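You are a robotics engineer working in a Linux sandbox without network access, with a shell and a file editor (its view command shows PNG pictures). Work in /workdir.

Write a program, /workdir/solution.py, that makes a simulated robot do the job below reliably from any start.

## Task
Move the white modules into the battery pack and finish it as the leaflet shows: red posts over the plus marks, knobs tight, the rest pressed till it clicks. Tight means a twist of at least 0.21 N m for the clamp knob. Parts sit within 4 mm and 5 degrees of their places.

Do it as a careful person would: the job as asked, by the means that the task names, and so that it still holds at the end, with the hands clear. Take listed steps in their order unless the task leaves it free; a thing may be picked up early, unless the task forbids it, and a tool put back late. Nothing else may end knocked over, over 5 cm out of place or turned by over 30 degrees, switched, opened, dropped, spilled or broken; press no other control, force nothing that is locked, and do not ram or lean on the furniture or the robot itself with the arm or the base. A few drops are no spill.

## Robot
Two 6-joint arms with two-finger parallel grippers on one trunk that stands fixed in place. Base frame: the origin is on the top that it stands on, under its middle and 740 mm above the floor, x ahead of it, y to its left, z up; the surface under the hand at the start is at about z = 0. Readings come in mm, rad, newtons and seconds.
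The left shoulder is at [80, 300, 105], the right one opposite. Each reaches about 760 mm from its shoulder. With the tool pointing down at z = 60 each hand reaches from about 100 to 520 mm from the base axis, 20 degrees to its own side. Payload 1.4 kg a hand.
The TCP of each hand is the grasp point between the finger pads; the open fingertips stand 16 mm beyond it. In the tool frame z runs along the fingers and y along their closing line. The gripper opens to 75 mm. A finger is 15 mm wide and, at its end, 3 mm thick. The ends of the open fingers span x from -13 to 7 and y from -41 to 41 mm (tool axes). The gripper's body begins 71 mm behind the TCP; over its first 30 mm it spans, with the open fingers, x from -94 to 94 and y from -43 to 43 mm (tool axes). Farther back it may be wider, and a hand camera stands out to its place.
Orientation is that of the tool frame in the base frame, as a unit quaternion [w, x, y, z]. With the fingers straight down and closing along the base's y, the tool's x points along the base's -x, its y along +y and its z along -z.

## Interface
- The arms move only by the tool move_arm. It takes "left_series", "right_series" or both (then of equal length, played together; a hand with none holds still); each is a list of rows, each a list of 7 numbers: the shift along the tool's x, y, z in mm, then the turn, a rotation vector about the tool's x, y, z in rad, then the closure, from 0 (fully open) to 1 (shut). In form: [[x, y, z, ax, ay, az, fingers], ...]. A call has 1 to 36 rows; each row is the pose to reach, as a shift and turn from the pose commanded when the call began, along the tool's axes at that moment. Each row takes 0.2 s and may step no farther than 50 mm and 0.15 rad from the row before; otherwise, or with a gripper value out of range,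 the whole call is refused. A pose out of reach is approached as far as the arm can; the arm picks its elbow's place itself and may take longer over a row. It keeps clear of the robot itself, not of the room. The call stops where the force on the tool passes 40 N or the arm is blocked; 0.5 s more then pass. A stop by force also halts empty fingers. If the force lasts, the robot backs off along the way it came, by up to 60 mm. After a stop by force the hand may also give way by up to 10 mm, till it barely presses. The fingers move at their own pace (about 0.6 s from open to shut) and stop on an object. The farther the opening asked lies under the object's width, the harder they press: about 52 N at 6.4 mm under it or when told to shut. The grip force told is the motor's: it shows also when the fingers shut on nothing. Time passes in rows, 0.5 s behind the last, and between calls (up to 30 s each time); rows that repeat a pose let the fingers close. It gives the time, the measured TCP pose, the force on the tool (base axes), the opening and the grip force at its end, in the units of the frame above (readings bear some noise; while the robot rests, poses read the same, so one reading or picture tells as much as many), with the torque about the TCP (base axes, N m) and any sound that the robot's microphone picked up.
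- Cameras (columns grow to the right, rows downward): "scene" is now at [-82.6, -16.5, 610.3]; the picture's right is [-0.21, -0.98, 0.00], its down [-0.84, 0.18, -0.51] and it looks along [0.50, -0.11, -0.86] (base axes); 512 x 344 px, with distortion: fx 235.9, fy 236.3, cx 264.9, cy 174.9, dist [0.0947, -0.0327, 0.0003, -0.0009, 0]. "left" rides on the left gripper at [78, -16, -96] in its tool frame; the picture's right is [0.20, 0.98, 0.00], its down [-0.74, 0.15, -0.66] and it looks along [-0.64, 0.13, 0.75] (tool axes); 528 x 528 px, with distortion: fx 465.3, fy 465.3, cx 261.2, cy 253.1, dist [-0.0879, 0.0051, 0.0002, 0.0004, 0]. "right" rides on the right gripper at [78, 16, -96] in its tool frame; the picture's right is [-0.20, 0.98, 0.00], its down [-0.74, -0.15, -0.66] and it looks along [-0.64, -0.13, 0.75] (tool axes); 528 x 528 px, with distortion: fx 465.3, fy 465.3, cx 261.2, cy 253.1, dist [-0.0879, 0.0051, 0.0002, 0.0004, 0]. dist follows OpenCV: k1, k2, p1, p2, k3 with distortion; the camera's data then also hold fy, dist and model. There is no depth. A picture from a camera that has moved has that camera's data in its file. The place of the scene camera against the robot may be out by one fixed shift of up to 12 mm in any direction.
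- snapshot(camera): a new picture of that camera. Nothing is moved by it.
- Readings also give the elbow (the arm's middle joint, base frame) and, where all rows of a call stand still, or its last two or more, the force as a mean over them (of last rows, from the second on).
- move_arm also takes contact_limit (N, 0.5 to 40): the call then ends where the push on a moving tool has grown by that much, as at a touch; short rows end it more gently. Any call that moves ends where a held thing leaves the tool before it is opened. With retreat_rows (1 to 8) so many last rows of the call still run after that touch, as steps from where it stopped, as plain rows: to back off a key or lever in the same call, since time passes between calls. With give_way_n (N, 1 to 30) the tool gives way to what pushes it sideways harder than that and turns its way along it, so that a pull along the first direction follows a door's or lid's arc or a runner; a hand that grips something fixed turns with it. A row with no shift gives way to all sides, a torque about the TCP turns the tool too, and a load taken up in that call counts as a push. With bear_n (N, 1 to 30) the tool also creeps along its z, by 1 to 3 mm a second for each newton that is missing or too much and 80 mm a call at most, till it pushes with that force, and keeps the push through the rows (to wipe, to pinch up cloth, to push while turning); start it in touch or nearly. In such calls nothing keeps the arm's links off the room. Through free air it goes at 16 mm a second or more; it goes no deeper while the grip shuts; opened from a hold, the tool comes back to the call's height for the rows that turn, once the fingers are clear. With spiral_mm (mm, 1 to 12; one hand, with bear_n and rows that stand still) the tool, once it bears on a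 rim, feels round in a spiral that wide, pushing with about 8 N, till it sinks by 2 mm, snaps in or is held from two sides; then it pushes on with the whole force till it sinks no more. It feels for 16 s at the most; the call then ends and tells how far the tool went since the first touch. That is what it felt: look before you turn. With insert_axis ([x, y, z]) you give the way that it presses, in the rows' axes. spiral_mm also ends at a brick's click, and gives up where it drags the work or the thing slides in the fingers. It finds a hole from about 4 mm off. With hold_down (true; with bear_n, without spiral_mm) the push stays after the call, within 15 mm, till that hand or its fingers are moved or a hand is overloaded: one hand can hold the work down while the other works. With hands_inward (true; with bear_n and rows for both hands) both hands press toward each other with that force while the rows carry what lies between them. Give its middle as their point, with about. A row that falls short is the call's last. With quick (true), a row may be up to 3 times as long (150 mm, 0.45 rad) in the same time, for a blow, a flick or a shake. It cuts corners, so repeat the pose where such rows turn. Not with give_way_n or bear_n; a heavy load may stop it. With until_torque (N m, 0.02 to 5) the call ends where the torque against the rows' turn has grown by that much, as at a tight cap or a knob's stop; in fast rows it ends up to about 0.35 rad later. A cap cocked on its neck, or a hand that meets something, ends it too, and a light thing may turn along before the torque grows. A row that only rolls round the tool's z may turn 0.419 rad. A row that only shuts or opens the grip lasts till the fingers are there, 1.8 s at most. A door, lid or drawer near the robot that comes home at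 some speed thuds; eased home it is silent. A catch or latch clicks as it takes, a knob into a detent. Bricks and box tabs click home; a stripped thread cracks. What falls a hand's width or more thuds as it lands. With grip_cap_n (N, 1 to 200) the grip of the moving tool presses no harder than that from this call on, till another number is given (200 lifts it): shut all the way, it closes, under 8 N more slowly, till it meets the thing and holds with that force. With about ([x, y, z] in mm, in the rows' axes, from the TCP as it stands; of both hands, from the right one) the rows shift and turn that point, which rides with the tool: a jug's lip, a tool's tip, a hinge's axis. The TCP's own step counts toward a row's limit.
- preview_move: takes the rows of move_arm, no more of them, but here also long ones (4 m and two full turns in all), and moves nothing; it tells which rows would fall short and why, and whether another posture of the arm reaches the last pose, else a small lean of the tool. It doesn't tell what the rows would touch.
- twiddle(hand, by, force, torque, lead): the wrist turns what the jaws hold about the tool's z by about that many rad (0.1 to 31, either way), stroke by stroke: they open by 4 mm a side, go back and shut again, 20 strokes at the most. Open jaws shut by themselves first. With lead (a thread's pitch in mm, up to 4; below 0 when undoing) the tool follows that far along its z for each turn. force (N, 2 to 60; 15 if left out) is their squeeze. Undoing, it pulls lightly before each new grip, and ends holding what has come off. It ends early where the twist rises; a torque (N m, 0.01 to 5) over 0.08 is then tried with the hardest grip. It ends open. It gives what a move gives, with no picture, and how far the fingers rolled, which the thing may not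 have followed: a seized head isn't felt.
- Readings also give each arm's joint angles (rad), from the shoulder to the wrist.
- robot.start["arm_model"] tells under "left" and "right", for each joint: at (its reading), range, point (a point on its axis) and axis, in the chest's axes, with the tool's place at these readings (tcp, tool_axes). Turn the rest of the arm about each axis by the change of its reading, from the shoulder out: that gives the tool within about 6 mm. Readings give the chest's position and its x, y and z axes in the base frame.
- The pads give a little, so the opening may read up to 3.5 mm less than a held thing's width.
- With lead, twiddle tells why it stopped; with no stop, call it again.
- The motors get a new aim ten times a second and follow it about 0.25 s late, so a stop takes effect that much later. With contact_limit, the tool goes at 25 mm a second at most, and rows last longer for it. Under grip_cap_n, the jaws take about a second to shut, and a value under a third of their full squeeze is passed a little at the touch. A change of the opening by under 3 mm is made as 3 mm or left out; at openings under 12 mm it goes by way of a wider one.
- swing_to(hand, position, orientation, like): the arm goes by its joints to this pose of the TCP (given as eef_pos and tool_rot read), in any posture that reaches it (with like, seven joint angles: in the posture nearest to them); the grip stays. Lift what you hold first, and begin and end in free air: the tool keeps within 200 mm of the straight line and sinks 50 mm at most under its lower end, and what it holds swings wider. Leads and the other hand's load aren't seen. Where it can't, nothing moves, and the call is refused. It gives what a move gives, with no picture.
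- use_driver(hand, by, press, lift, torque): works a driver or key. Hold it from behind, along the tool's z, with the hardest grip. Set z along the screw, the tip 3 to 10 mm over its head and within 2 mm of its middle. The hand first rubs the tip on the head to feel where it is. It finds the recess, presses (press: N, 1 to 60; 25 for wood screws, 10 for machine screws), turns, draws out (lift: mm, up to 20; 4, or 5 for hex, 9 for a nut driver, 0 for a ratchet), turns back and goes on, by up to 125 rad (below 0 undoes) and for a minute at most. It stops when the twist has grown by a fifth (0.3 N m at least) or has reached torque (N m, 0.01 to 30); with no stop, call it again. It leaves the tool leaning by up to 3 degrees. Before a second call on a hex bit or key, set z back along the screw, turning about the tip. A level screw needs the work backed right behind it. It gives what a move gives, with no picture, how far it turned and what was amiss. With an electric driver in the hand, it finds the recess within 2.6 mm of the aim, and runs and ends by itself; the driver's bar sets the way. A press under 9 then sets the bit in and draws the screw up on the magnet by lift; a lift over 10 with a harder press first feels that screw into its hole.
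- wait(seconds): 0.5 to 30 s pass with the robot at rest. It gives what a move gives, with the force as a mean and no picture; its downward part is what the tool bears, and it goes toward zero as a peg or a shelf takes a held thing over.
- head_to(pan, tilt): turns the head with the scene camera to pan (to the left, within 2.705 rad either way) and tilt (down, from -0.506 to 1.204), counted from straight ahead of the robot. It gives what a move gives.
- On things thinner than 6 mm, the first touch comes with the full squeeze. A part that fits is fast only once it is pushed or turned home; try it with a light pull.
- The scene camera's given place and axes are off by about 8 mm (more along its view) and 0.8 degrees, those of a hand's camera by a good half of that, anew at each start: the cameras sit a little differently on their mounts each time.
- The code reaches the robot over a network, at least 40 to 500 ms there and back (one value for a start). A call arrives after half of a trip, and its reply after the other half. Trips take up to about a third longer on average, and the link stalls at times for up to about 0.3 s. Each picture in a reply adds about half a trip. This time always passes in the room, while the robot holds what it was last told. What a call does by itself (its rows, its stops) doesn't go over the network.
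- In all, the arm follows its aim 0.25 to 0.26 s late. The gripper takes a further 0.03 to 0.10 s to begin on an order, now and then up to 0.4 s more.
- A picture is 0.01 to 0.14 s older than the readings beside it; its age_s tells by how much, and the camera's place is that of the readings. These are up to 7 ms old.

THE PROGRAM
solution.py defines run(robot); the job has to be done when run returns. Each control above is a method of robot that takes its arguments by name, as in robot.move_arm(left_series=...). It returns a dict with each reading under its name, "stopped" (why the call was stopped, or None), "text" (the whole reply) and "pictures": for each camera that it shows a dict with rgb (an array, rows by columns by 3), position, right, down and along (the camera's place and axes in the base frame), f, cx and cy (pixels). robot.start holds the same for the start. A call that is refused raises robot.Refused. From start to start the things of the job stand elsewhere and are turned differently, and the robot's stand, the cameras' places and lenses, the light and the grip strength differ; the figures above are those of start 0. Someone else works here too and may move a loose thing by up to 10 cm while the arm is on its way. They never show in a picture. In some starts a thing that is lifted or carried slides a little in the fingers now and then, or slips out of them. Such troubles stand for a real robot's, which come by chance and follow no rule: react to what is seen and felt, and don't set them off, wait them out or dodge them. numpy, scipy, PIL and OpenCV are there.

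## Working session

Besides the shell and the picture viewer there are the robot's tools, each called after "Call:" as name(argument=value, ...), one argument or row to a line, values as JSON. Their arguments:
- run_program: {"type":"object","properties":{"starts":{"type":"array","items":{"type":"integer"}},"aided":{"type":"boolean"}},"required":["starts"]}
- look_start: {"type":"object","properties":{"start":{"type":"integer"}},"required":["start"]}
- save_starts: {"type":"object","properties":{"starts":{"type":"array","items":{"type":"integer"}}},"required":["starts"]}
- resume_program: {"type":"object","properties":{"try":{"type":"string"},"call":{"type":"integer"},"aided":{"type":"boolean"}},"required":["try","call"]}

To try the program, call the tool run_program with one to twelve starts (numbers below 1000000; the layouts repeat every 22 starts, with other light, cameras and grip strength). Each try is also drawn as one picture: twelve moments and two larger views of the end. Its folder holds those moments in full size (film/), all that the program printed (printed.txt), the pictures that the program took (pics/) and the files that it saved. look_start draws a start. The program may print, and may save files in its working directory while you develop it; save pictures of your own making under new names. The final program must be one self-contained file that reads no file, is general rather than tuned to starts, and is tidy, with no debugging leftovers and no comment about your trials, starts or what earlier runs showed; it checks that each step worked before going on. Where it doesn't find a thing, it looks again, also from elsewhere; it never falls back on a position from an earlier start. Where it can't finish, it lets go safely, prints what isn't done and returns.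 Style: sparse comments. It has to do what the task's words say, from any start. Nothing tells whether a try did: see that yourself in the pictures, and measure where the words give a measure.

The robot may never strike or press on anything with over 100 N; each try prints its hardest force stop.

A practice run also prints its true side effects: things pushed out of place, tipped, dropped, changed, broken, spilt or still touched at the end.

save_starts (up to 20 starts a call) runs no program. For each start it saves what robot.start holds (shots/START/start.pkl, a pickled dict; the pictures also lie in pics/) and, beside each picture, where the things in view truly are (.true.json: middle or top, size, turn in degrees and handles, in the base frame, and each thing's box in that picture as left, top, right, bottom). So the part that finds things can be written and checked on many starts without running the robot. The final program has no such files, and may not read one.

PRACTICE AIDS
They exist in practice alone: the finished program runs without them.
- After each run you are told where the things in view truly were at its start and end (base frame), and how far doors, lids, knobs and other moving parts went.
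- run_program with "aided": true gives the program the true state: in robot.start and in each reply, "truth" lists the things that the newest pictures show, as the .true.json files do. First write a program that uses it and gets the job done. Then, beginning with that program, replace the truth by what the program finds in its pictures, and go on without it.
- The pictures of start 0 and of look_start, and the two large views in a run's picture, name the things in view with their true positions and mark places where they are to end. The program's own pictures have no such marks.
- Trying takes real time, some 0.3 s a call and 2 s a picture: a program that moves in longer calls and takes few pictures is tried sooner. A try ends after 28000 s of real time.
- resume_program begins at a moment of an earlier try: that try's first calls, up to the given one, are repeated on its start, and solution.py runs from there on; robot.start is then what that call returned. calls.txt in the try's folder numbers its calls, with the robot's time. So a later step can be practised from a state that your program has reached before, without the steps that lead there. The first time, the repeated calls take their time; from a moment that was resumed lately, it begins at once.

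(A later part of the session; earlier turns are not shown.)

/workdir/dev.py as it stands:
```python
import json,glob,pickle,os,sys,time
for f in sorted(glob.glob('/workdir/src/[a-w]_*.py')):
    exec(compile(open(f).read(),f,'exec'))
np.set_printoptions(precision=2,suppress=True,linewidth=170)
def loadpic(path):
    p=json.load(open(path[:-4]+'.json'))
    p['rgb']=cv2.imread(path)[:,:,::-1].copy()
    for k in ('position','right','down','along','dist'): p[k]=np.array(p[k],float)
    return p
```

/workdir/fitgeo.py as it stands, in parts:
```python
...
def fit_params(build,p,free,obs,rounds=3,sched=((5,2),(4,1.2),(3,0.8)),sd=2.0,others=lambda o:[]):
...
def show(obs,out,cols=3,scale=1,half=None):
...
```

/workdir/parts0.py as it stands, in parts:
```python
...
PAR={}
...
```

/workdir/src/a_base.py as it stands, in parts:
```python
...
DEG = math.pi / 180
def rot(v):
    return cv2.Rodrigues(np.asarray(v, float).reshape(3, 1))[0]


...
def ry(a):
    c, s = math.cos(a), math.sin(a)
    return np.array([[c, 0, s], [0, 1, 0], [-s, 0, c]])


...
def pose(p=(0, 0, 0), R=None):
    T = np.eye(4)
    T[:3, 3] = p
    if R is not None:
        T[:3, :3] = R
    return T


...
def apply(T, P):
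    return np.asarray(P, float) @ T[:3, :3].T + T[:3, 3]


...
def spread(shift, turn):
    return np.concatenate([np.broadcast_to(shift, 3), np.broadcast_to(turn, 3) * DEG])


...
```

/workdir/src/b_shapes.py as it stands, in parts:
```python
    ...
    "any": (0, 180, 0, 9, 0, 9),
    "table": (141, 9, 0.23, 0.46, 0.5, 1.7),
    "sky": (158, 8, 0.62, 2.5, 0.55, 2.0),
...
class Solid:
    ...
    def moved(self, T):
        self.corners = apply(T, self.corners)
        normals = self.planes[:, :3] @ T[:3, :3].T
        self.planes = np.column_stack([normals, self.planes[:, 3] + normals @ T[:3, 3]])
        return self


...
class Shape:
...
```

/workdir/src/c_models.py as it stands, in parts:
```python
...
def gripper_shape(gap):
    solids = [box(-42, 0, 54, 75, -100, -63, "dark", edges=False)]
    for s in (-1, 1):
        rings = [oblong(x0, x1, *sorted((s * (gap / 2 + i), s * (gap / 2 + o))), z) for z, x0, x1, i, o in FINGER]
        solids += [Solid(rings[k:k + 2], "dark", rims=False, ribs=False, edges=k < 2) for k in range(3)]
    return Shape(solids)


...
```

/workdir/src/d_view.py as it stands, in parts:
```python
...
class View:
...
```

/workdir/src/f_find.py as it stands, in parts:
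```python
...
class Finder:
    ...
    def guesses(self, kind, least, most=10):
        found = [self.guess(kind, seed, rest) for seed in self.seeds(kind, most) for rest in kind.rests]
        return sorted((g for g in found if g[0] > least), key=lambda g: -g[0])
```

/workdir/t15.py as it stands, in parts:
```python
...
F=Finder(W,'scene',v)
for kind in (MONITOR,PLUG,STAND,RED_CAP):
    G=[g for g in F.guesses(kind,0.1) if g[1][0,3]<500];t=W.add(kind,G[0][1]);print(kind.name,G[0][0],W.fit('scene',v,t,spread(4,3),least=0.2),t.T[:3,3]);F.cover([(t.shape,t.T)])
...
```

```bash
cd /workdir; cat fitgeo.py parts0.py; cat mont.py crop.py; ls runs runs/004_start0/pics | head -150 | tr '\n' ' '; ls shots/0 shots/0/pics; cat shots/0/pics/000_scene.true.json | head -c 3500
```

```text
exec(open('dev.py').read())
def twist(x): return pose(x[:3],rot(x[3:]))
def draw(view,items,scale=1):
    im=np.clip(view.rgb,0,255).astype(np.uint8)[:,:,::-1].copy()
    im=cv2.resize(im,None,fx=scale,fy=scale,interpolation=cv2.INTER_CUBIC)
    for uv,w in items:
        for p,a in zip(uv,w):
            cv2.circle(im,(int((p[0]+0.5)*scale*16-8),int((p[1]+0.5)*scale*16-8)),12,(0,255,0) if a>0.4 else (255,0,255),-1,cv2.LINE_AA,4)
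    return im
def coarse(view,cam,scene,index,R=60,rolls=(-4,-2,0,2,4)):
    E=Edges(view,cam,scene,index,step=6,most=300,border=30)
    best=(-1,None)
    Q=apply(inv(cam)@scene[index][1],E.points)
    g=np.arange(-R,R+1,4.0)/view.f[0]
    V=np.array([(a,b,c*DEG) for a in g for b in g for c in rolls])
    Rs=Rotation.from_rotvec(V).as_matrix()
    uv=view.project(np.einsum('gij,nj->ngi',Rs,Q))
    sc=E.agreement(view,uv,3.5)
    k=sc.argmax()
    return cam@pose((0,0,0),Rs[k].T),sc[k]
def refine(view,cam,scene,index,sched=((14,6),(8,3),(4,1.2),(3,0.7)),prior=(10,0.08)):
    "camera pose against one shape"
    for reach,sig in sched:
        E=Edges(view,cam,scene,index)
        if len(E)<10: return cam,E,np.zeros(len(E)),None
        E.search(view,reach)
        for it in range(4):
            Q,r,w=E.errors(view,inv(cam)@scene[index][1],sig*(1.5 if it==0 else 1))
            J=E.jacobian(view,Q)
            H=J.T@(J*w[:,None])/sig**2+np.diag([1/prior[0]**2]*3+[1/prior[1]**2]*3)*10
            x=np.linalg.solve(H,J.T@(w*r)/sig**2)
            cam=cam@inv(twist(x))
    return cam,E,w,r
def fit_params(build,p,free,obs,rounds=3,sched=((5,2),(4,1.2),(3,0.8)),sd=2.0,others=lambda o:[]):
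    "obs: dicts with view, cam, T; moves cam and p"
    for reach,sig in sched:
        sh=build(p)
        dC=[]
        for k in free:
            q=dict(p);q[k]+=0.01;dC.append((build(q).corners-sh.corners)/0.01)
        dC=np.array(dC)
        Es=[]
        for o in obs:
            E=Edges(o['view'],o['cam'],[(sh,o['T'])]+o.get('others',[]),0,step=3,most=1500).search(o['view'],reach)
            a,b=sh.edges[E.edge,0],sh.edges[E.edge,1]
            E.dP=dC[:,a]*(1-E.t)[None,:,None]+dC[:,b]*E.t[None,:,None]; Es.append(E)
        tot=np.zeros(len(free))
        for it in range(rounds):
            H=np.eye(len(free))/sd**2*10;g=-tot/sd**2*10;keep=[]
            for o,E in zip(obs,Es):
                M=inv(o['cam'])@o['T']
                Q,r,w=E.errors(o['view'],M,sig);J=E.jacobian(o['view'],Q)
                Jp=np.einsum('ni,pni->np',J[:,:3]@M[:3,:3],E.dP)
                w=w/sig**2;pr=o.get('prior',(10,0.08))
                A=J.T@(J*w[:,None])+np.diag([1/pr[0]**2]*3+[1/pr[1]**2]*3)*10;B=J.T@(Jp*w[:,None]);Ai=np.linalg.inv(A);bc=J.T@(w*r)
                if 'anchor' in o:
                    D=inv(o['cam'])@o['anchor'];bc=bc-np.concatenate([D[:3,3]/pr[0]**2,rotvec(D[:3,:3])/pr[1]**2])*10
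                H+=Jp.T@(Jp*w[:,None])-B.T@Ai@B;g+=Jp.T@(w*r)-B.T@Ai@bc;keep.append((Ai,B,bc))
                o['E'],o['w'],o['r']=E,w*sig**2,r
            dp=np.linalg.solve(H,g);tot+=dp
            for o,E,(Ai,B,bc) in zip(obs,Es,keep):
                o['cam']=o['cam']@inv(twist(Ai@(bc-B@dp)));E.points=E.points+np.einsum('p,pni->ni',dp,E.dP)
        for k,d in zip(free,tot): p[k]+=d
    s=np.sqrt(np.diag(np.linalg.inv(H)))
    print(' '.join(f'{k}={p[k]:.2f}({e:.2f})' for k,e in zip(free,s)))
    print('inlier',np.mean([o['w'].mean() for o in obs]),'rms',np.mean([np.sqrt((o['w']*o['r']**2).sum()/o['w'].sum()) for o in obs]))
    return p
def show(obs,out,cols=3,scale=1,half=None):
    ims=[]
    for o in obs:
        v=o['view'];uv=v.project(apply(inv(o['cam'])@o['T'],o['E'].points))
        if half:
            s=int(260/half);im=draw(v,[(uv,o['w'])],s);c=((uv.min(0)+uv.max(0))/2*s).astype(int)
            im=cv2.copyMakeBorder(im,260,260,260,260,cv2.BORDER_CONSTANT)[c[1]:c[1]+520,c[0]:c[0]+520]
        else: im=draw(v,[(uv,o['w'])],scale)
        ims.append(im[::-1,::-1])
    while len(ims)%cols: ims.append(np.zeros_like(ims[0]))
    cv2.imwrite(out,np.vstack([np.hstack(ims[i:i+cols]) for i in range(0,len(ims),cols)]))
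CAM0 = {"left": pose((78.3,-16.2,-95.4), np.array([[0.203,-0.738,-0.643],[0.979,0.152,0.134],[0,-0.657,0.754]])),
       "right": pose((78.2,16.3,-98.0), np.array([[-0.203,-0.738,-0.643],[0.979,-0.152,-0.134],[0,-0.657,0.754]]))}
for h in HANDS:
    u,_,vt=np.linalg.svd(CAM0[h][:3,:3]);CAM0[h][:3,:3]=u@vt
def reading(r,h): return pose(r[h+'_eef_pos'],from_quat(r[h+'_tool_rot']))
def G(p): return type('P',(),p)
PAR={}
PAR['module']=dict(hx=25,hy=58,fz=4,fi=1.5,top=57,r=1.5,px=21.5,p0=31,p1=55,post=43,cr=10,cz=59,pr=4,pz=72,pc=1.5)
def module(p):
    g=G(p)
    S=[Solid([oblong(-g.hx+i,g.hx-i,-g.hy+i,g.hy-i,z,0.8) for z,i in ((0,g.fi),(g.fz,0.3))],'dark',rims=False,ribs=False),pillow(0,0,g.hx,g.hy,g.fz-0.5,g.top,'white',g.r)]
    for s,c in ((1,'red'),(-1,'dark')):
        S+=[mark(0,s*(g.p0+g.p1)/2,g.px,(g.p1-g.p0)/2,g.top,c),turned(0,s*g.post,((g.cr,g.top),(g.cr,g.cz)),c),turned(0,s*g.post,((g.pr,g.cz),(g.pr,g.pz-g.pc),(g.pr-g.pc,g.pz)),'copper',n=12,rims=False)]
    return Shape(S)
PAR['spacer']=dict(hx=6.5,hy=47.5,top=57,tx=6.5,ty=11,tz=81,b=1.5)
def spacer(p):
    g=G(p)
    return Shape([box(0,0,g.hx,g.hy,0,g.top,'dark'),box(0,0,g.tx,g.ty,g.top,g.tz,'dark',g.b)])
PAR['frame']=dict(hx=176,hy=27,sx=146,sy=14,t=8,hr=3.6)
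def frame(p):
    g=G(p);S=[]
    for s in (-1,1):
        S+=[box(0,s*(g.hy+g.sy)/2,g.sx,(g.hy-g.sy)/2,0,g.t,'brass'),box(s*(g.hx+g.sx)/2,0,(g.hx-g.sx)/2,g.hy,0,g.t,'brass'),dot(s*160,0,g.hr,g.t,'any')]
    return Shape(S)
PAR['knob']=dict(hr=7.5,hz=14,R=15,top=30,b=0.6,o=3.2)
def knob(p):
    g=G(p)
    return Shape([turned(0,0,((g.hr,0),(g.hr,g.hz)),'shiny'),turned(0,0,((g.R,g.hz),(g.R,g.top)),'sky',n=10),dot(0,0,g.o,g.top,'any')])
PAR['link']=dict(hx=44,hy=10,top=18,r=1.5,dx=33,dr=6)
def link(p):
    g=G(p)
    return Shape([pillow(0,0,g.hx,g.hy,0,g.top,'orange',g.r)]+[dot(s*g.dx,0,g.dr,g.top,'dark') for s in (-1,1)])
PAR['cap']=dict(R=10,top=21,b=2)
def cap(p,c='red'):
    g=G(p)
    return Shape([turned(0,0,((g.R,0),(g.R,g.top-g.b),(g.R-g.b,g.top)),c)])
PAR['monitor']=dict(bx=20,by=4,bz=10,hx=28,hy=11,top=50,r=2,lx=22,l0=20,l1=40)
def monitor(p):
    g=G(p)
    return Shape([box(0,0,g.bx,g.by,0,g.bz+1,'dark'),pillow(0,0,g.hx,g.hy,g.bz,g.top,'green',g.r),
        mark(0,(g.l0+g.l1)/2,g.lx,(g.l1-g.l0)/2,g.hy,'white').moved(pose((0,0,0),rx(math.pi/2)))])
PAR['plug']=dict(bx=15,by=7,bz=10,hx=22,hy=13,h1=28,nx=12,ny=7,n1=42,tx=26,ty=9,top=54,r=2,r2=2.5)
def plug(p):
    g=G(p)
    return Shape([box(0,0,g.bx,g.by,0,g.bz+1,'dark'),pillow(0,0,g.hx,g.hy,g.bz,g.h1,'orange',g.r),box(0,0,g.nx,g.ny,g.h1-1,g.n1+1,'orange'),pillow(0,0,g.tx,g.ty,g.n1,g.top,'orange',g.r2)])
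PAR['stand']=dict(hx=85,hy=20,t=4,ax=-45,bx=50,ahx=25.55,ahy=9.57,bhx=20.55,bhy=12.55,top=15)
def stand(p):
    g=G(p)
    return Shape([box(0,0,g.hx,g.hy,0,g.t,'steel')]+socket(g.ax,0,g.ahx,g.ahy,5,g.t,g.top,'steel')+socket(g.bx,0,g.bhx,g.bhy,5,g.t,g.top,'steel'))
PAR['rack']=dict(hx=106,hy=40,t=6,gx=9,gw=2,gy=30,gz=16)
def rack(p):
    g=G(p)
    return Shape([box(0,0,g.hx,g.hy,0,g.t,'steel')]+[box(k*44+s*g.gx,0,g.gw,g.gy,g.t,g.gz,'steel') for k in range(-2,3) for s in (-1,1)])
PAR['rest']=dict(x=100,hx=6,hy=40,top=14,sy=8,sz=4)
def rest(p):
    g=G(p)
    return Shape([box(s*g.x,0,g.hx,g.hy,0,g.top,'steel') for s in (-1,1)]+[box(0,0,g.x,g.sy,0,g.sz,'steel')])
import sys,cv2,numpy as np,os
# usage: mont.py out cols scale rot files...
out,cols,scale,rot=sys.argv[1],int(sys.argv[2]),float(sys.argv[3]),int(sys.argv[4])
ims=[]
for f in sys.argv[5:]:
    im=cv2.imread(f)
    if rot and im.shape[0]==im.shape[1]: im=im[::-1,::-1].copy()
    im=cv2.resize(im,None,fx=scale,fy=scale,interpolation=cv2.INTER_CUBIC if scale>1 else cv2.INTER_AREA)
    cv2.putText(im,os.path.basename(f)[:-4],(3,14),0,0.5,(0,255,255),1)
    ims.append(im)
H=max(i.shape[0] for i in ims);W=max(i.shape[1] for i in ims)
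ims=[cv2.copyMakeBorder(i,0,H-i.shape[0],0,W-i.shape[1],cv2.BORDER_CONSTANT) for i in ims]
while len(ims)%cols: ims.append(np.zeros_like(ims[0]))
cv2.imwrite(out,np.vstack([np.hstack(ims[i:i+cols]) for i in range(0,len(ims),cols)]))
import sys,cv2,numpy as np
# crop.py out cols size spec... ; spec = file:cx:cy:half (in the upright picture)
out,cols,size=sys.argv[1],int(sys.argv[2]),int(sys.argv[3])
ims=[]
for s in sys.argv[4:]:
    f,cx,cy,h=s.split(':');cx,cy,h=int(cx),int(cy),int(h)
    im=cv2.imread(f)
    if im.shape[0]==im.shape[1]: im=im[::-1,::-1]
    im=cv2.copyMakeBorder(np.ascontiguousarray(im),h,h,h,h,cv2.BORDER_CONSTANT)[cy:cy+2*h,cx:cx+2*h]
    im=(255*(im/255.)**0.7).astype(np.uint8)
    ims.append(cv2.resize(im,(size,size),interpolation=cv2.INTER_CUBIC))
while len(ims)%cols: ims.append(np.zeros_like(ims[0]))
cv2.imwrite(out,np.vstack([np.hstack(ims[i:i+cols]) for i in range(0,len(ims),cols)]))
runs: 002_start1 003_start0 004_start0 005_start10 005_start17 005_start3 005_start5 006_start5 007_start0 008_start0 009_start0  runs/004_start0/pics: 000_left.json 000_left.png 000_right.json 000_right.png 000_scene.json 000_scene.png 003_right.json 003_right.png 005_right.json 005_right.png 008_right.json 008_right.png 010_right.json 010_right.png 013_right.json 013_right.png 015_right.json 015_right.png 018_right.json 018_right.png 020_right.json 020_right.png 023_right.json 023_right.png 025_right.json 025_right.png 028_right.json 028_right.png 031_right.json 031_right.png 033_right.json 033_right.png 036_right.json 036_right.png 038_right.json 038_right.png 041_right.json 041_right.png 044_right.json 044_right.png 046_right.json 046_right.png 049_right.json 049_right.png 051_right.json 051_right.png 055_right.json 055_right.png 057_right.json 057_right.png 060_right.json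 060_right.png 063_right.json 063_right.png 066_right.json 066_right.png 068_right.json 068_right.png 071_right.json 071_right.png 073_right.json 073_right.png 077_left.json 077_left.png 080_left.json 080_left.png 082_left.json 082_left.png 085_left.json 085_left.png 087_left.json 087_left.png 090_left.json 090_left.png 092_left.json 092_left.png 095_left.json 095_left.png 097_left.json 097_left.png 100_left.json 100_left.png 102_left.json 102_left.png 105_left.json 105_left.png 107_left.json 107_left.png 109_left.json 109_left.png shots/0:
pics
start.pkl

shots/0/pics:
000_left.json
000_left.png
000_left.true.json
000_right.json
000_right.png
000_right.true.json
000_scene.json
000_scene.png
000_scene.true.json
{"time_s": 0.0, "things": [{"name": "pack chassis", "centre": [293.0, -150.0, 42.0], "size": [352.0, 180.0, 84.0], "yaw": 95.0, "tilt": 0, "foot_top_z": [0.0, 84.0], "box": [216, 128, 343, 202]}, {"name": "pack module", "centre": [167.0, 98.0, 36.0], "size": [50.0, 116.0, 72.0], "yaw": -110.0, "tilt": 0, "foot_top_z": [0.0, 72.0], "box": [179, 187, 215, 238]}, {"name": "pack module", "centre": [284.0, 208.0, 36.0], "size": [50.0, 116.0, 72.0], "yaw": -100.0, "tilt": 0, "foot_top_z": [0.0, 72.0], "box": [136, 159, 171, 205]}, {"name": "pack module", "centre": [427.0, 112.0, 36.0], "size": [50.0, 116.0, 72.0], "yaw": -103.0, "tilt": 0, "foot_top_z": [0.0, 72.0], "box": [173, 117, 201, 158]}, {"name": "pack module", "centre": [636.0, 200.0, 36.0], "size": [50.0, 116.0, 72.0], "yaw": -49.0, "tilt": 0, "foot_top_z": [0.0, 72.0], "box": [138, 78, 178, 113]}, {"name": "cooling spacer", "centre": [449.0, -369.0, 47.0], "size": [13.0, 95.0, 81.0], "yaw": -94.0, "tilt": 0, "foot_top_z": [6.0, 87.0], "box": [322, 92, 338, 125]}, {"name": "cooling spacer", "centre": [446.0, -413.0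, 47.0], "size": [13.0, 95.0, 81.0], "yaw": -94.0, "tilt": 0, "foot_top_z": [6.0, 87.0], "box": [335, 91, 351, 123]}, {"name": "cooling spacer", "centre": [443.0, -457.0, 47.0], "size": [13.0, 95.0, 81.0], "yaw": -94.0, "tilt": 0, "foot_top_z": [6.0, 87.0], "box": [348, 90, 365, 121]}, {"name": "cooling spacer", "centre": [441.0, -501.0, 47.0], "size": [13.0, 95.0, 81.0], "yaw": -94.0, "tilt": 0, "foot_top_z": [6.0, 87.0], "box": [361, 88, 378, 120]}, {"name": "cooling spacer", "centre": [438.0, -545.0, 47.0], "size": [13.0, 95.0, 81.0], "yaw": -94.0, "tilt": 0, "foot_top_z": [6.0, 87.0], "box": [374, 87, 392, 118]}, {"name": "clamp frame", "centre": [477.0, -137.0, 18.0], "size": [352.0, 54.0, 8.0], "yaw": -97.0, "tilt": 0, "foot_top_z": [14.0, 22.0], "box": [209, 107, 314, 127]}, {"name": "clamp knob", "centre": [348.0, -430.0, 15.0], "size": [30.0, 29.0, 30.0], "yaw": 135.0, "tilt": 0, "foot_top_z": [0.0, 30.0], "box": [352, 125, 363, 136]}, {"name": "clamp knob", "centre": [306.0, -609.0, 15.0], "size": [30.0, 29.0, 30.0], "yaw": 11.0, "tilt": 0, "foot_top_z": [0.0, 30.0], "box": [411, 125, 423, 136]}, {"name": "busbar link", "centre": [395.0, -650.0, 9.0], "size": [88.0, 20.0, 18.0], "yaw": -166.0, "tilt": 0, "foot_top_z": [0.0, 18.0], "box": [399, 100, 426, 123]}, {"name": "busbar link", "centre": [250.0, -429.0, 9.0], "size": [88.0, 20.0, 18.0], "yaw": -180.0, "tilt": 0, "foot_top_z": [0.0, 18.0], "box": [359, 143, 379, 170]}, {"name": "busbar link", "centre": [604.0, -516.0, 9.0], "size": [88.0, 20.0, 18.0], "yaw": 148.0, "tilt": 0, "foot_top_z": [0.0, 18.0], "box": [346, 69, 356, 89]}]}
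```

View /workdir/start0/pics/000_scene.png

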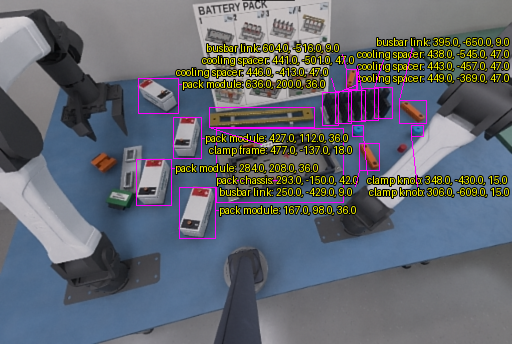

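```bash
cd /workdir; export OMP_NUM_THREADS=1 OPENBLAS_NUM_THREADS=1; python - <<'E'
s=open('t15.py').read()
s=s.replace("(MONITOR,PLUG,STAND,RED_CAP)","(MONITOR,PLUG,STAND)")
s=s.replace("    if i>9:","    if '038' in f:\n        G=Finder(W,h,v).guesses(RED_CAP,0.1);print([g[0] for g in G]);t=W.add(RED_CAP,G[0][1]);print(W.fit(h,v,t,spread(3,1)))\n    if i>9:")
open('t15.py','w').write(s)
E
time python t15.py
```

```text
[498.45  14.42  -1.58   0.77 232.74 326.79] [-0.01  0.34 -0.01 -0.34  0.01 -0.41  0.01  0.42] [445.08 -27.02  14.  ] -1.5526942303454863
[ 567.76 -131.35   -1.57    1.11  207.71  297.26] [ 0.75 -0.52  0.43  0.29 -0.69 -0.09 -0.28  0.32] [ 496.05 -179.99   14.  ] -1.5357537983123792
0.7608769382756191
0.7566342449111385
cell monitor 0.5309502482414246 0.56790024546628 [286.94 287.24  11.  ]
service plug 0.6518025398254395 0.7062490054692523 [411.77 378.02  13.  ]
plug stand 0.5257278680801392 0.5569361771626802 [357.67 286.42   0.  ]
003_right
005_right
008_right
010_right
013_right
015_right
018_right acer 0.48/6 acer 0.49/1 acer 0.42/2 acer 0.46/3 acer 0.39/1 rame 0.25/3 link 0.81/0
020_right acer 0.26/5 acer 0.41/7 acer 0.46/2 acer 0.46/1 acer 0.41/1 knob 0.60/1 link 0.18/0 link 0.80/1
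023_right acer 0.48/0 acer 0.34/0 acer 0.38/0 acer 0.32/1 acer 0.41/4 knob 0.64/1 link 0.82/0
025_right acer 0.54/6 acer 0.55/1 acer 0.43/2 acer 0.45/0 acer 0.42/1 link 0.82/0
028_right ssis 0.82/7 acer 0.49/2 acer 0.54/1 acer 0.48/2 acer 0.50/1 acer 0.36/0 rame 0.79/8 knob 0.39/0 link 0.69/5
031_right ssis 0.81/0 acer 0.54/4 acer 0.47/1 acer 0.50/1 acer 0.38/0 knob 0.64/1 link 0.76/8 link 0.65/0
[0.4340497553348541]
0.5126803173992798
033_right acer 0.11/0 knob 0.00/0 link 0.82/6
036_right acer 0.30/1 knob 0.47/9 link 0.77/4
[0.8166099786758423]
0.7196960934293997
038_right knob 0.00/0
041_right link 0.77/5
044_right ssis 0.72/8 dule 0.64/0 dule 0.61/0 rame 0.71/0
046_right ssis 0.69/4 rame 0.61/1
049_right ssis 0.61/16 dule 0.76/0 rame 0.61/0
051_right ssis 0.72/3 dule 0.69/1 dule 0.74/0 dule 0.75/1 rame 0.68/1
055_right ssis 0.70/5 rame 0.70/1
057_right ssis 0.60/15 rame 0.78/1
060_right ssis 0.58/7 rame 0.66/1
063_right ssis 0.71/4 acer 0.21/0 acer 0.16/0 acer 0.36/1 acer 0.15/0 acer 0.15/0 rame 0.54/0 knob 0.58/1 knob 0.00/0 link 0.72/0
066_right ssis 0.35/43
068_right rame 0.66/9
071_right acer 0.45/3 rame 0.66/11
073_right ssis 0.82/0 acer 0.70/1 rame 0.58/6
/077_left ssis 0.77/1 dule 0.57/2 dule 0.72/13 dule 0.72/3 dule 0.71/1 rame 0.42/0 itor 0.39/0
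/080_left ssis 0.64/10 dule 0.09/0 dule 0.71/7 dule 0.61/1 rame 0.72/2 itor 0.26/4
/082_left ssis 0.79/6 dule 0.78/2 dule 0.65/0 rame 0.64/0
/085_left ssis 0.58/9 dule 0.58/7 acer 0.54/0 acer 0.22/0 rame 0.64/4 knob 0.30/0 link 0.32/0
/087_left ssis 0.80/1 dule 0.71/4 dule 0.66/12 dule 0.54/1 rame 0.50/1
/090_left dule 0.80/4 itor 0.45/6
/092_left dule 0.83/5 itor 0.31/3
/095_left dule 0.67/3 itor 0.26/18
/097_left
/100_left
/102_left dule 0.58/3
/105_left dule 0.78/3 itor 0.15/0
/107_left ssis 0.65/4 dule 0.82/2 dule 0.28/0 rame 0.68/2
/109_left dule 0.34/5 rame 0.59/10
real	0m10.300s
user	0m10.317s
sys	0m0.176s
```

```bash
cd /workdir; D=runs/004_start0/pics; python mont.py v/m.png 4 0.8 1 $D/090_left.png $D/092_left.png $D/095_left.png $D/097_left.png $D/100_left.png $D/102_left.png $D/105_left.png $D/109_left.png
```

```text
(no output)
```

View /workdir/v/m.png

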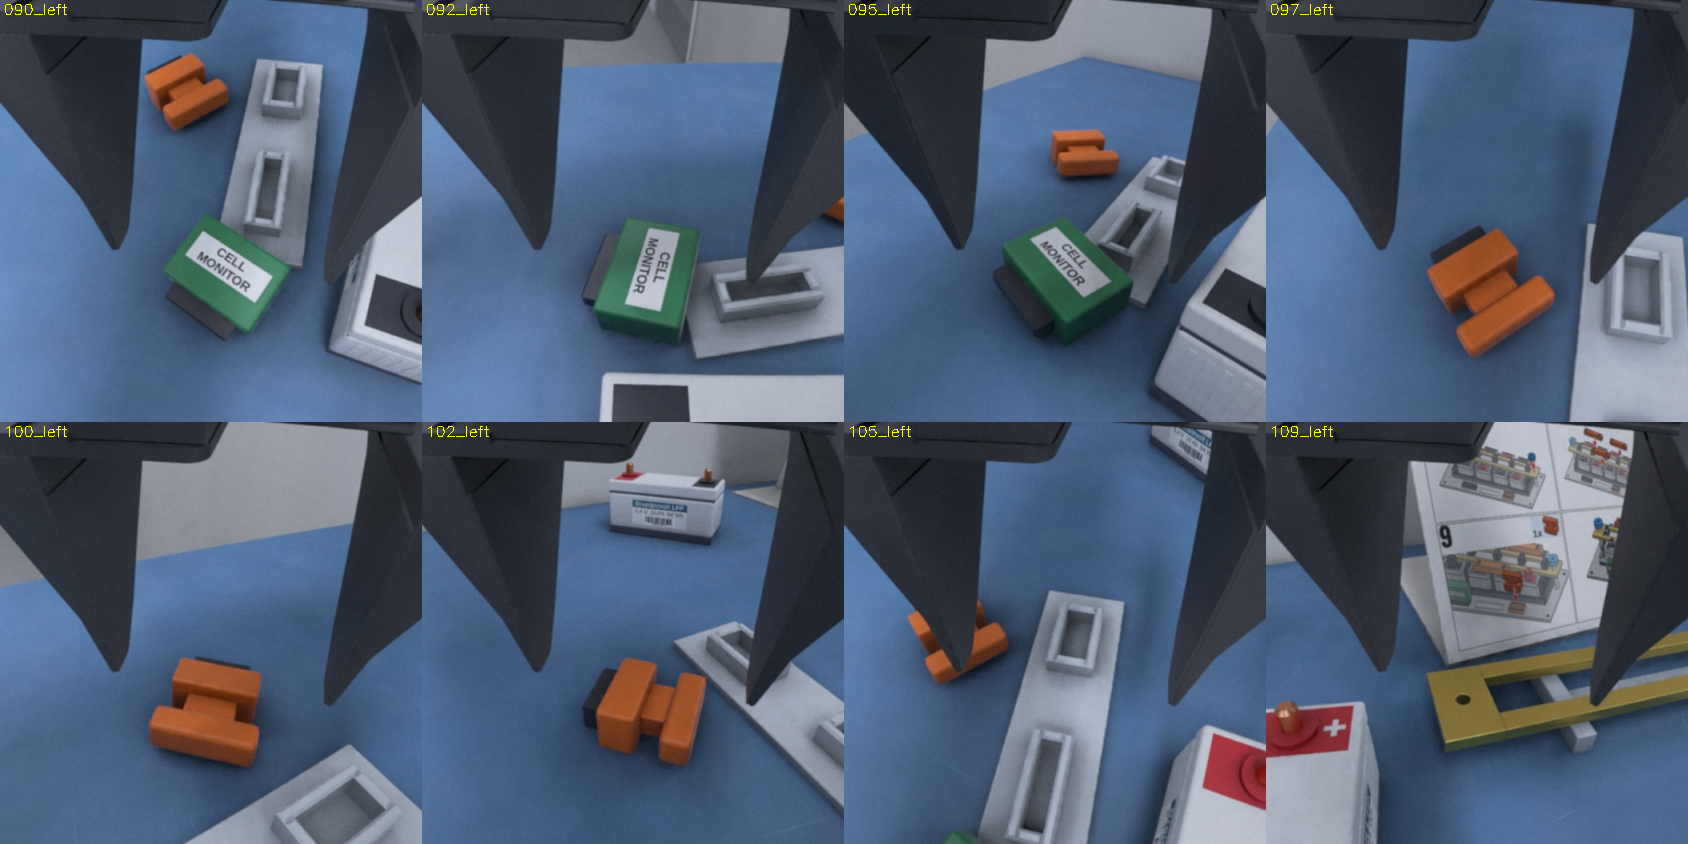

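```bash
cd /workdir; export OMP_NUM_THREADS=1 OPENBLAS_NUM_THREADS=1; cat > t16.py <<'E'
exec(open('devw.py').read());exec(open('parts0.py').read())
OBS,TH,TB=pickle.load(open('session.pkl','rb'))
def solids_moved(sh,T):
    return Shape([s.moved(T) for s in sh.solids])
def setup(nums,T0,build,p,skip,R=24):
    obs=[]
    names={k.name:k for k in (CHASSIS,MODULE,SPACER,FRAME,KNOB,LINK,MONITOR,PLUG,STAND,RED_CAP,BLACK_CAP)}
    for f,h,C,tool in OBS:
        if int(f.split('/')[-1][:3]) in nums:
            v=View(loadpic(f),TB[h])
            others=[(gripper_shape(75.0),tool)]+[(names[n].shape,T) for n,T in TH if n in names and not skip(n,T)]
            obs.append(dict(view=v,cam=C.copy(),anchor=C.copy(),prior=(1.2,0.004),T=T0,others=others))
    return obs
def posed(build):
    def b(p):
        return solids_moved(build(p),pose((p['X'],p['Y'],p['Z']),rot(np.array([p['RX'],p['RY'],p['RZ']])*DEG)))
    return b
Z=dict(X=0,Y=0,Z=0,RX=0,RY=0,RZ=0)
what=sys.argv[1]
get=lambda n:[T for k,T in TH if k==n]
if what=='plug':
    p={**PAR['plug'],**Z,'bx':15.9,'by':8,'hx':21,'bz':11,'h1':27,'ny':6,'ty':8.2,'n1':41};T0=get('service plug')[0]
    obs=setup((90,95,97,100,102),T0,plug,p,lambda n,T:n=='service plug');b=posed(plug)
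    fit_params(b,p,['X','Z','RY'],obs,sched=((12,6),(10,4),(6,3)),sd=10)
    fit_params(b,p,['X','Y','RY','RX','RZ','bx','by','bz','hx','hy','h1','nx','ny','n1','tx','ty','top','r','r2'],obs,sched=((6,3),(5,2),(4,1.2),(3,0.8),(3,0.8)),sd=4)
if what=='monitor':
    p={**PAR['monitor'],**Z};T0=get('cell monitor')[0]
    obs=setup((90,92,95),T0,monitor,p,lambda n,T:n=='cell monitor');b=posed(monitor)
    fit_params(b,p,['X','Z','RY'],obs,sched=((12,6),(10,4),(6,3)),sd=10)
    fit_params(b,p,['X','Z','RY','bx','by','bz','hx','hy','top','r','lx','l0','l1'],obs,sched=((6,3),(5,2),(4,1.2),(3,0.8),(3,0.8)),sd=4)
if what=='stand':
    p={**PAR['stand'],**Z};T0=get('plug stand')[0]
    obs=setup((90,92,97,100,102,105),T0,stand,p,lambda n,T:n=='plug stand');b=posed(stand)
    fit_params(b,p,['X','Y','RZ','hx','hy'],obs,sched=((20,10),(12,6),(10,4),(6,3)),sd=20)
    fit_params(b,p,['X','Y','RZ','hx','hy','t','ax','bx','ahx','ahy','bhx','bhy','top'],obs,sched=((10,5),(6,3),(5,2),(4,1.2),(3,0.8),(3,0.8)),sd=6)
print(apply(T0@pose((p['X'],p['Y'],p['Z'])),(0,0,0)))
show(obs,'v/m.png',3,half=None if what=='stand' else 100)
E
python t16.py plug
```

```text
X=0.44(0.27) Z=-2.74(0.26) RY=0.01(0.24)
inlier 0.6181256438340987 rms 1.8000154231082572
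X=0.16(0.23) Y=1.69(0.32) RY=-0.20(0.09) RX=0.21(0.19) RZ=-0.02(0.17) bx=14.97(0.09) by=6.76(0.14) bz=9.37(0.11) hx=21.00(0.06) hy=12.69(0.13) h1=27.28(0.14) nx=12.03(0.05) ny=5.50(0.11) n1=39.34(0.11) tx=24.00(0.06) ty=8.29(0.10) top=53.53(0.11) r=2.24(0.26) r2=3.61(0.16)
inlier 0.6568753593489605 rms 0.3369780381417075
[413.87 380.28  11.31]
```

View /workdir/v/m.png

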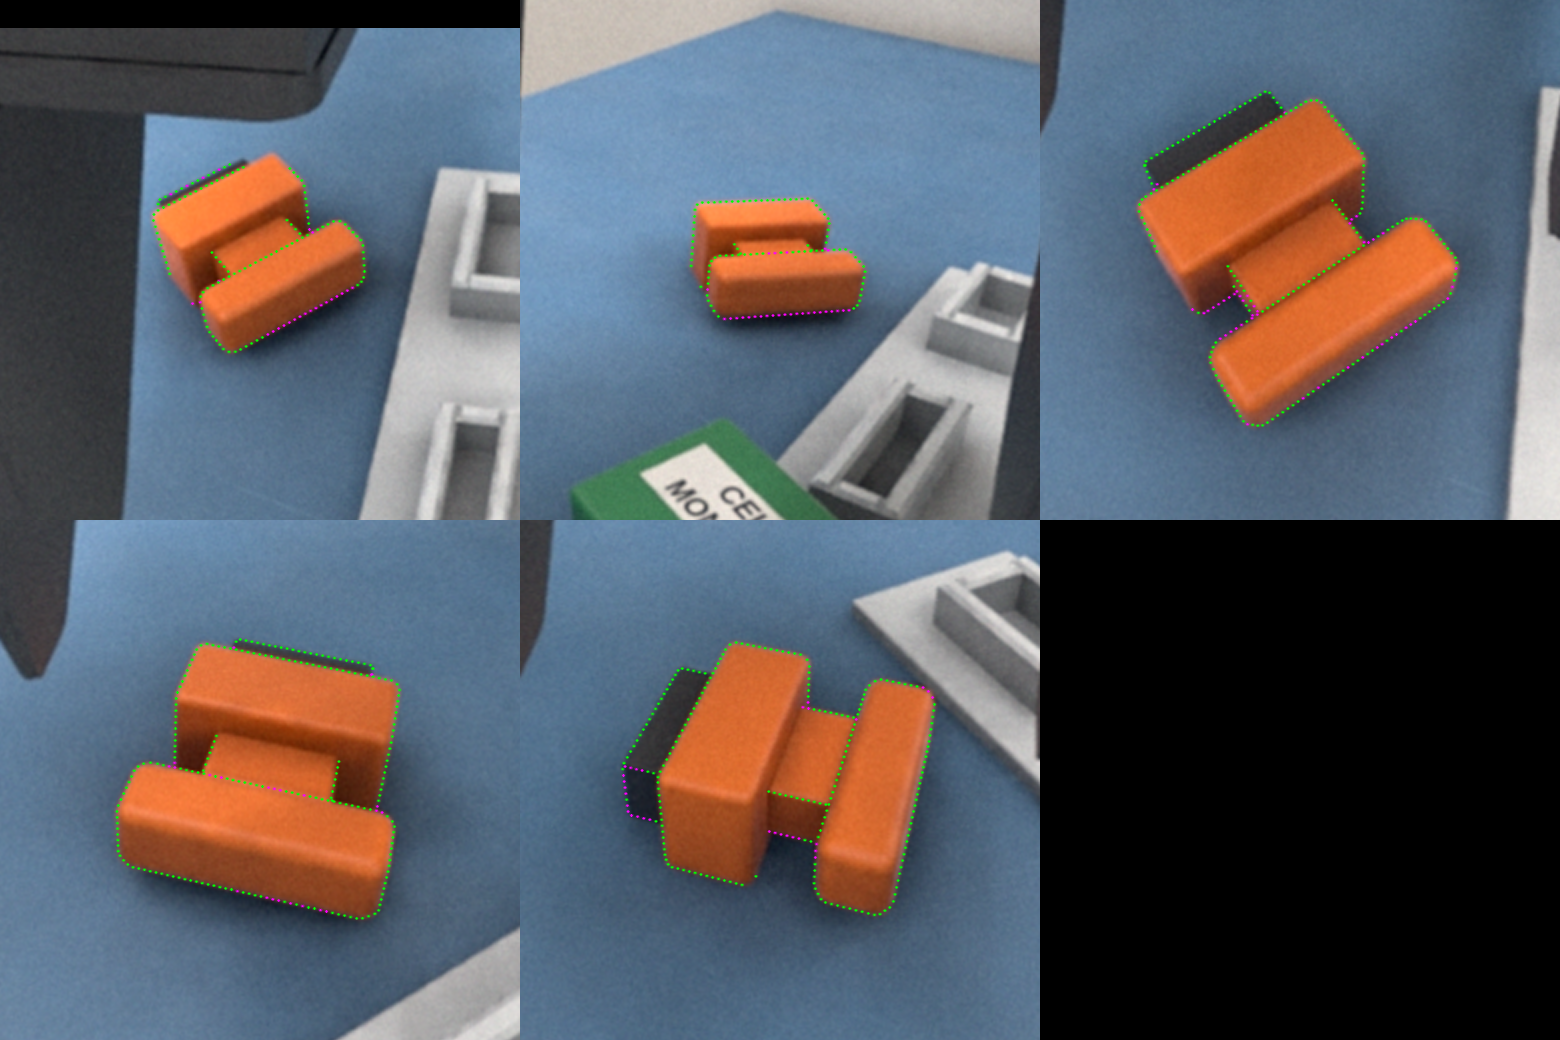

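```bash
cd /workdir; export OMP_NUM_THREADS=1 OPENBLAS_NUM_THREADS=1; sed -i 's/"table": (141, 9, 0.23, 0.46, 0.5, 1.7)/"table": (141, 10, 0.21, 0.46, 0.3, 1.7)/' src/b_shapes.py; python t16.py monitor; cp v/m.png v/m1.png; python t16.py stand; python - <<'E'
import cv2,numpy as np
a=cv2.imread('v/m1.png');b=cv2.imread('v/m.png');a=cv2.copyMakeBorder(a,0,0,0,b.shape[1]-a.shape[1],0)
cv2.imwrite('v/m.png',np.vstack([a,b]))
E
```

```text
X=0.11(0.34) Z=-0.54(0.28) RY=-0.29(0.29)
inlier 0.5055112073436118 rms 2.3418834312365724
X=-0.65(0.38) Z=-0.41(0.36) RY=-0.26(0.09) bx=18.80(0.21) by=5.29(0.58) bz=11.68(0.15) hx=27.50(0.13) hy=12.41(0.53) top=50.86(0.23) r=-0.24(0.23) lx=22.93(0.09) l0=21.52(0.16) l1=38.19(0.18)
inlier 0.5252380694497826 rms 0.6481732545850428
[288.   287.34  11.03]
X=-0.43(0.21) Y=-0.48(0.19) RZ=-2.62(0.06) hx=87.43(0.19) hy=25.85(0.06)
inlier 0.7417715400122152 rms 1.075651306417166
X=2.57(0.22) Y=-0.16(0.18) RZ=-2.51(0.04) hx=83.99(0.11) hy=25.85(0.03) t=3.79(0.08) ax=-45.96(0.09) bx=44.26(0.08) ahx=25.16(0.04) ahy=10.45(0.02) bhx=21.77(0.03) bhy=13.58(0.02) top=15.99(0.08)
inlier 0.5889859081752563 rms 0.5360439983618502
[360.51 286.55   0.  ]
```

View /workdir/v/m.png

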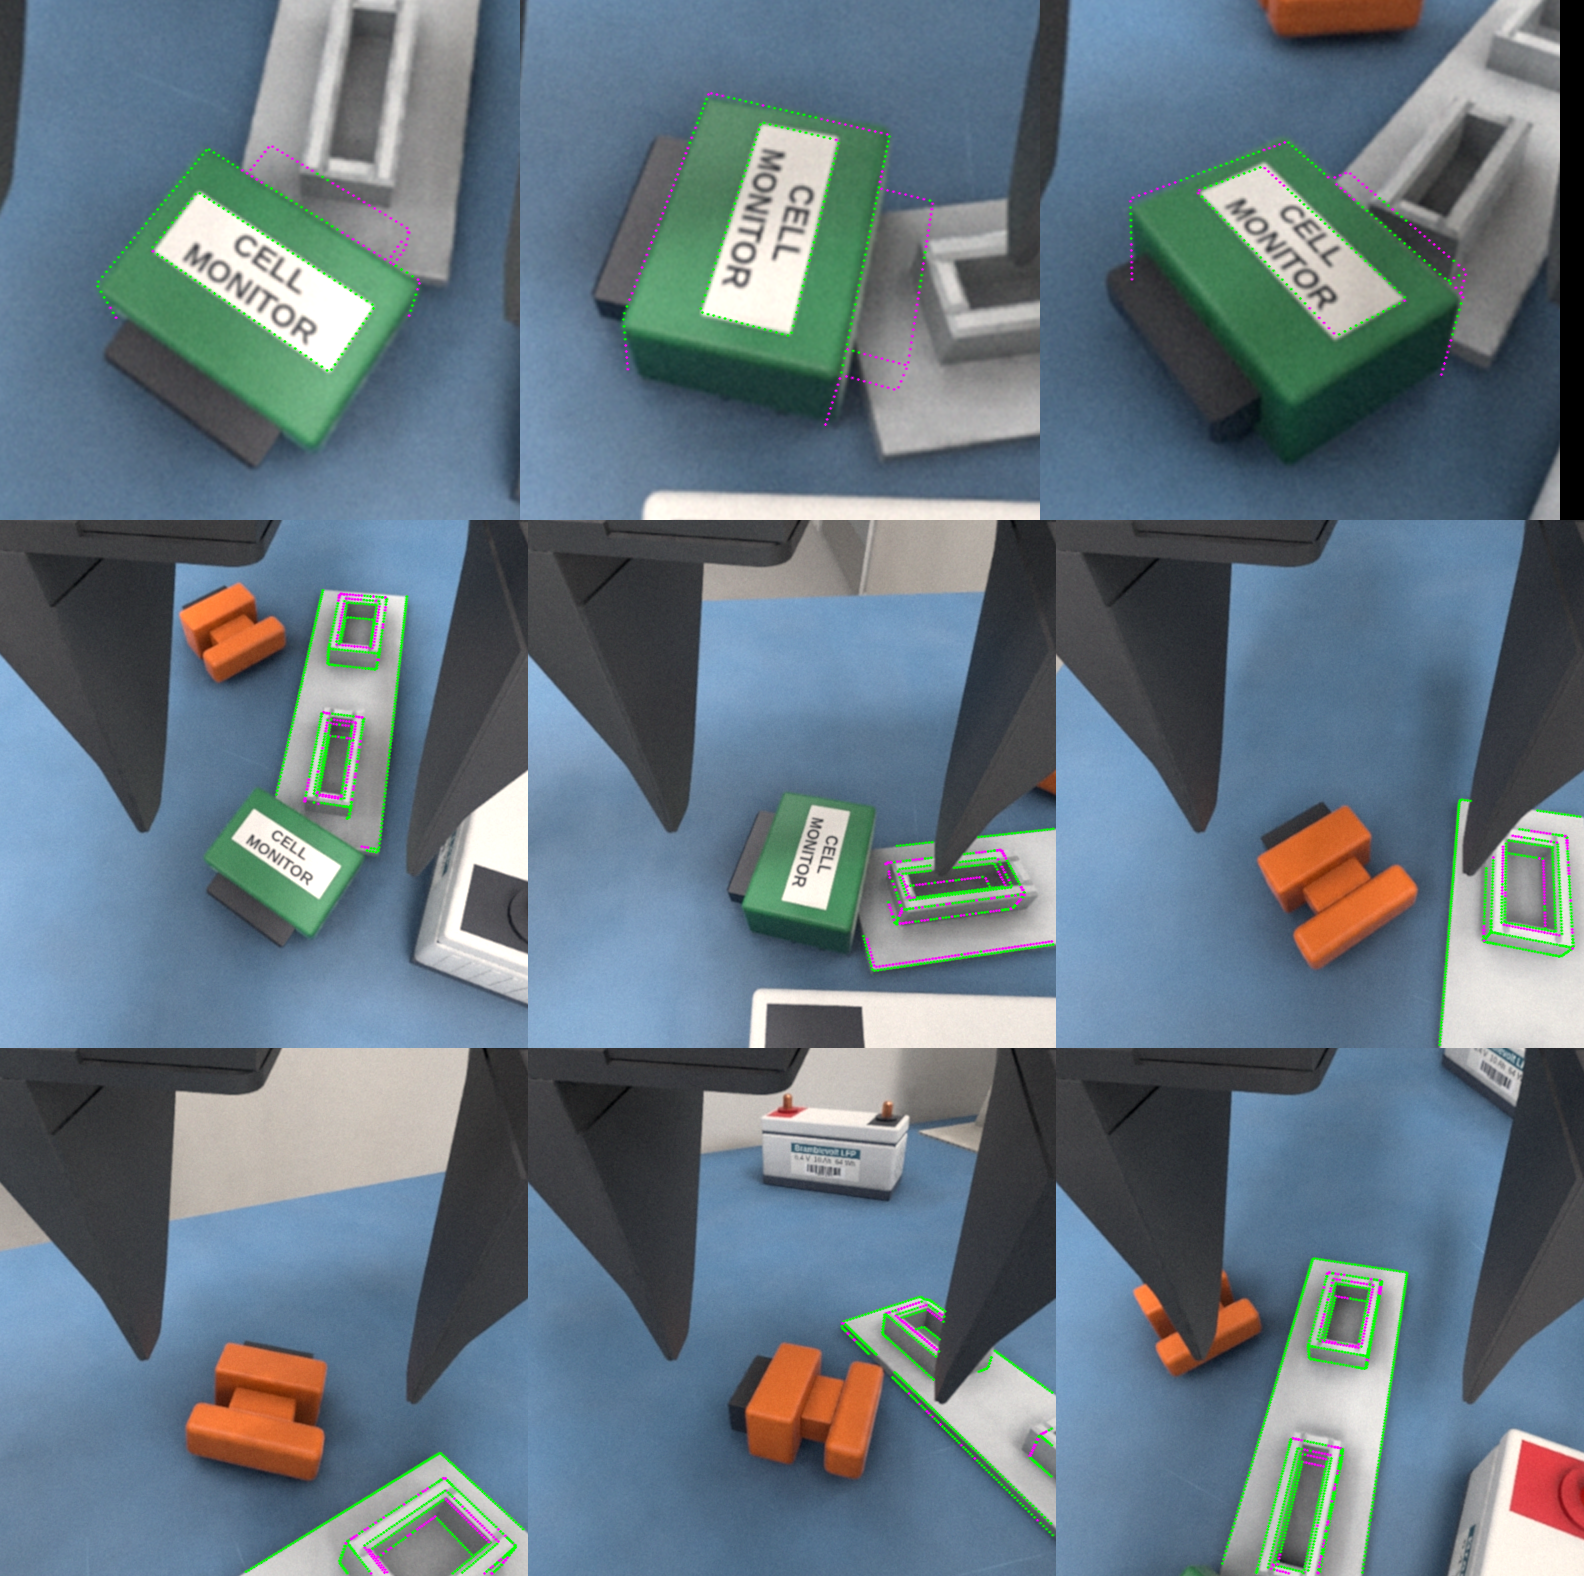

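```bash
cd /workdir; export OMP_NUM_THREADS=1 OPENBLAS_NUM_THREADS=1; python - <<'E'
s=open('t16.py').read()
s=s.replace("T0=get('cell monitor')[0]","T0=get('cell monitor')[0]@pose((0,0,60),ry(math.pi))")
s=s.replace("['X','Z','RY','bx','by','bz','hx','hy','top','r','lx','l0','l1']","['X','Y','Z','RY','bx','by','bz','hx','hy','top','r','lx','l0','l1']")
s=s.replace("p={**PAR['stand'],**Z};T0","p={**PAR['stand'],**Z,'X':2,'RZ':-2.5,'hx':85,'hy':26,'ax':-45,'bx':45,'ahx':26.5,'ahy':10.5,'bhx':21.5,'bhy':13.5,'top':16};T0")
s=s.replace("""    fit_params(b,p,['X','Y','RZ','hx','hy'],obs,sched=((20,10),(12,6),(10,4),(6,3)),sd=20)\n""","""    fit_params(b,p,['X','Y','RZ'],obs,sched=((12,6),(10,4),(6,3)),sd=20)\n""")
open('t16.py','w').write(s)
E
python t16.py monitor; cp v/m.png v/m1.png; python t16.py stand; D=runs/004_start0/pics; python mont.py v/m2.png 4 0.75 1 $D/018_right.png $D/020_right.png $D/023_right.png $D/025_right.png $D/028_right.png $D/031_right.png $D/033_right.png $D/036_right.png $D/068_right.png $D/071_right.png $D/073_right.png $D/038_right.png;  python - <<'E'
import cv2,numpy as np
a=cv2.imread('v/m1.png');b=cv2.imread('v/m2.png');a=cv2.copyMakeBorder(a,0,0,0,b.shape[1]-a.shape[1],0)
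cv2.imwrite('v/m.png',np.vstack([a,b]))
E
```

```text
X=-0.25(0.31) Z=0.56(0.28) RY=0.05(0.24)
inlier 0.6319892715143284 rms 2.2039197904037082
X=1.08(0.40) Y=-2.37(0.64) Z=0.00(0.26) RY=-0.30(0.08) bx=19.59(0.11) by=2.21(0.11) bz=9.64(0.08) hx=27.32(0.12) hy=10.17(0.11) top=48.53(0.19) r=-0.71(0.21) lx=22.93(0.10) l0=22.14(0.10) l1=38.78(0.15)
inlier 0.5805493723732825 rms 0.6279819125519875
[232.9  312.1   13.36]
X=2.91(0.20) Y=-0.63(0.19) RZ=-2.61(0.06)
inlier 0.7690588668252655 rms 0.9592049988848421
X=2.45(0.21) Y=-0.16(0.18) RZ=-2.52(0.04) hx=84.19(0.10) hy=25.85(0.03) t=3.82(0.08) ax=-43.32(0.08) bx=44.46(0.08) ahx=26.47(0.04) ahy=10.43(0.02) bhx=21.79(0.03) bhy=13.59(0.02) top=15.99(0.08)
inlier 0.5974829253002688 rms 0.5387920566759247
[360.39 286.54   0.  ]
```

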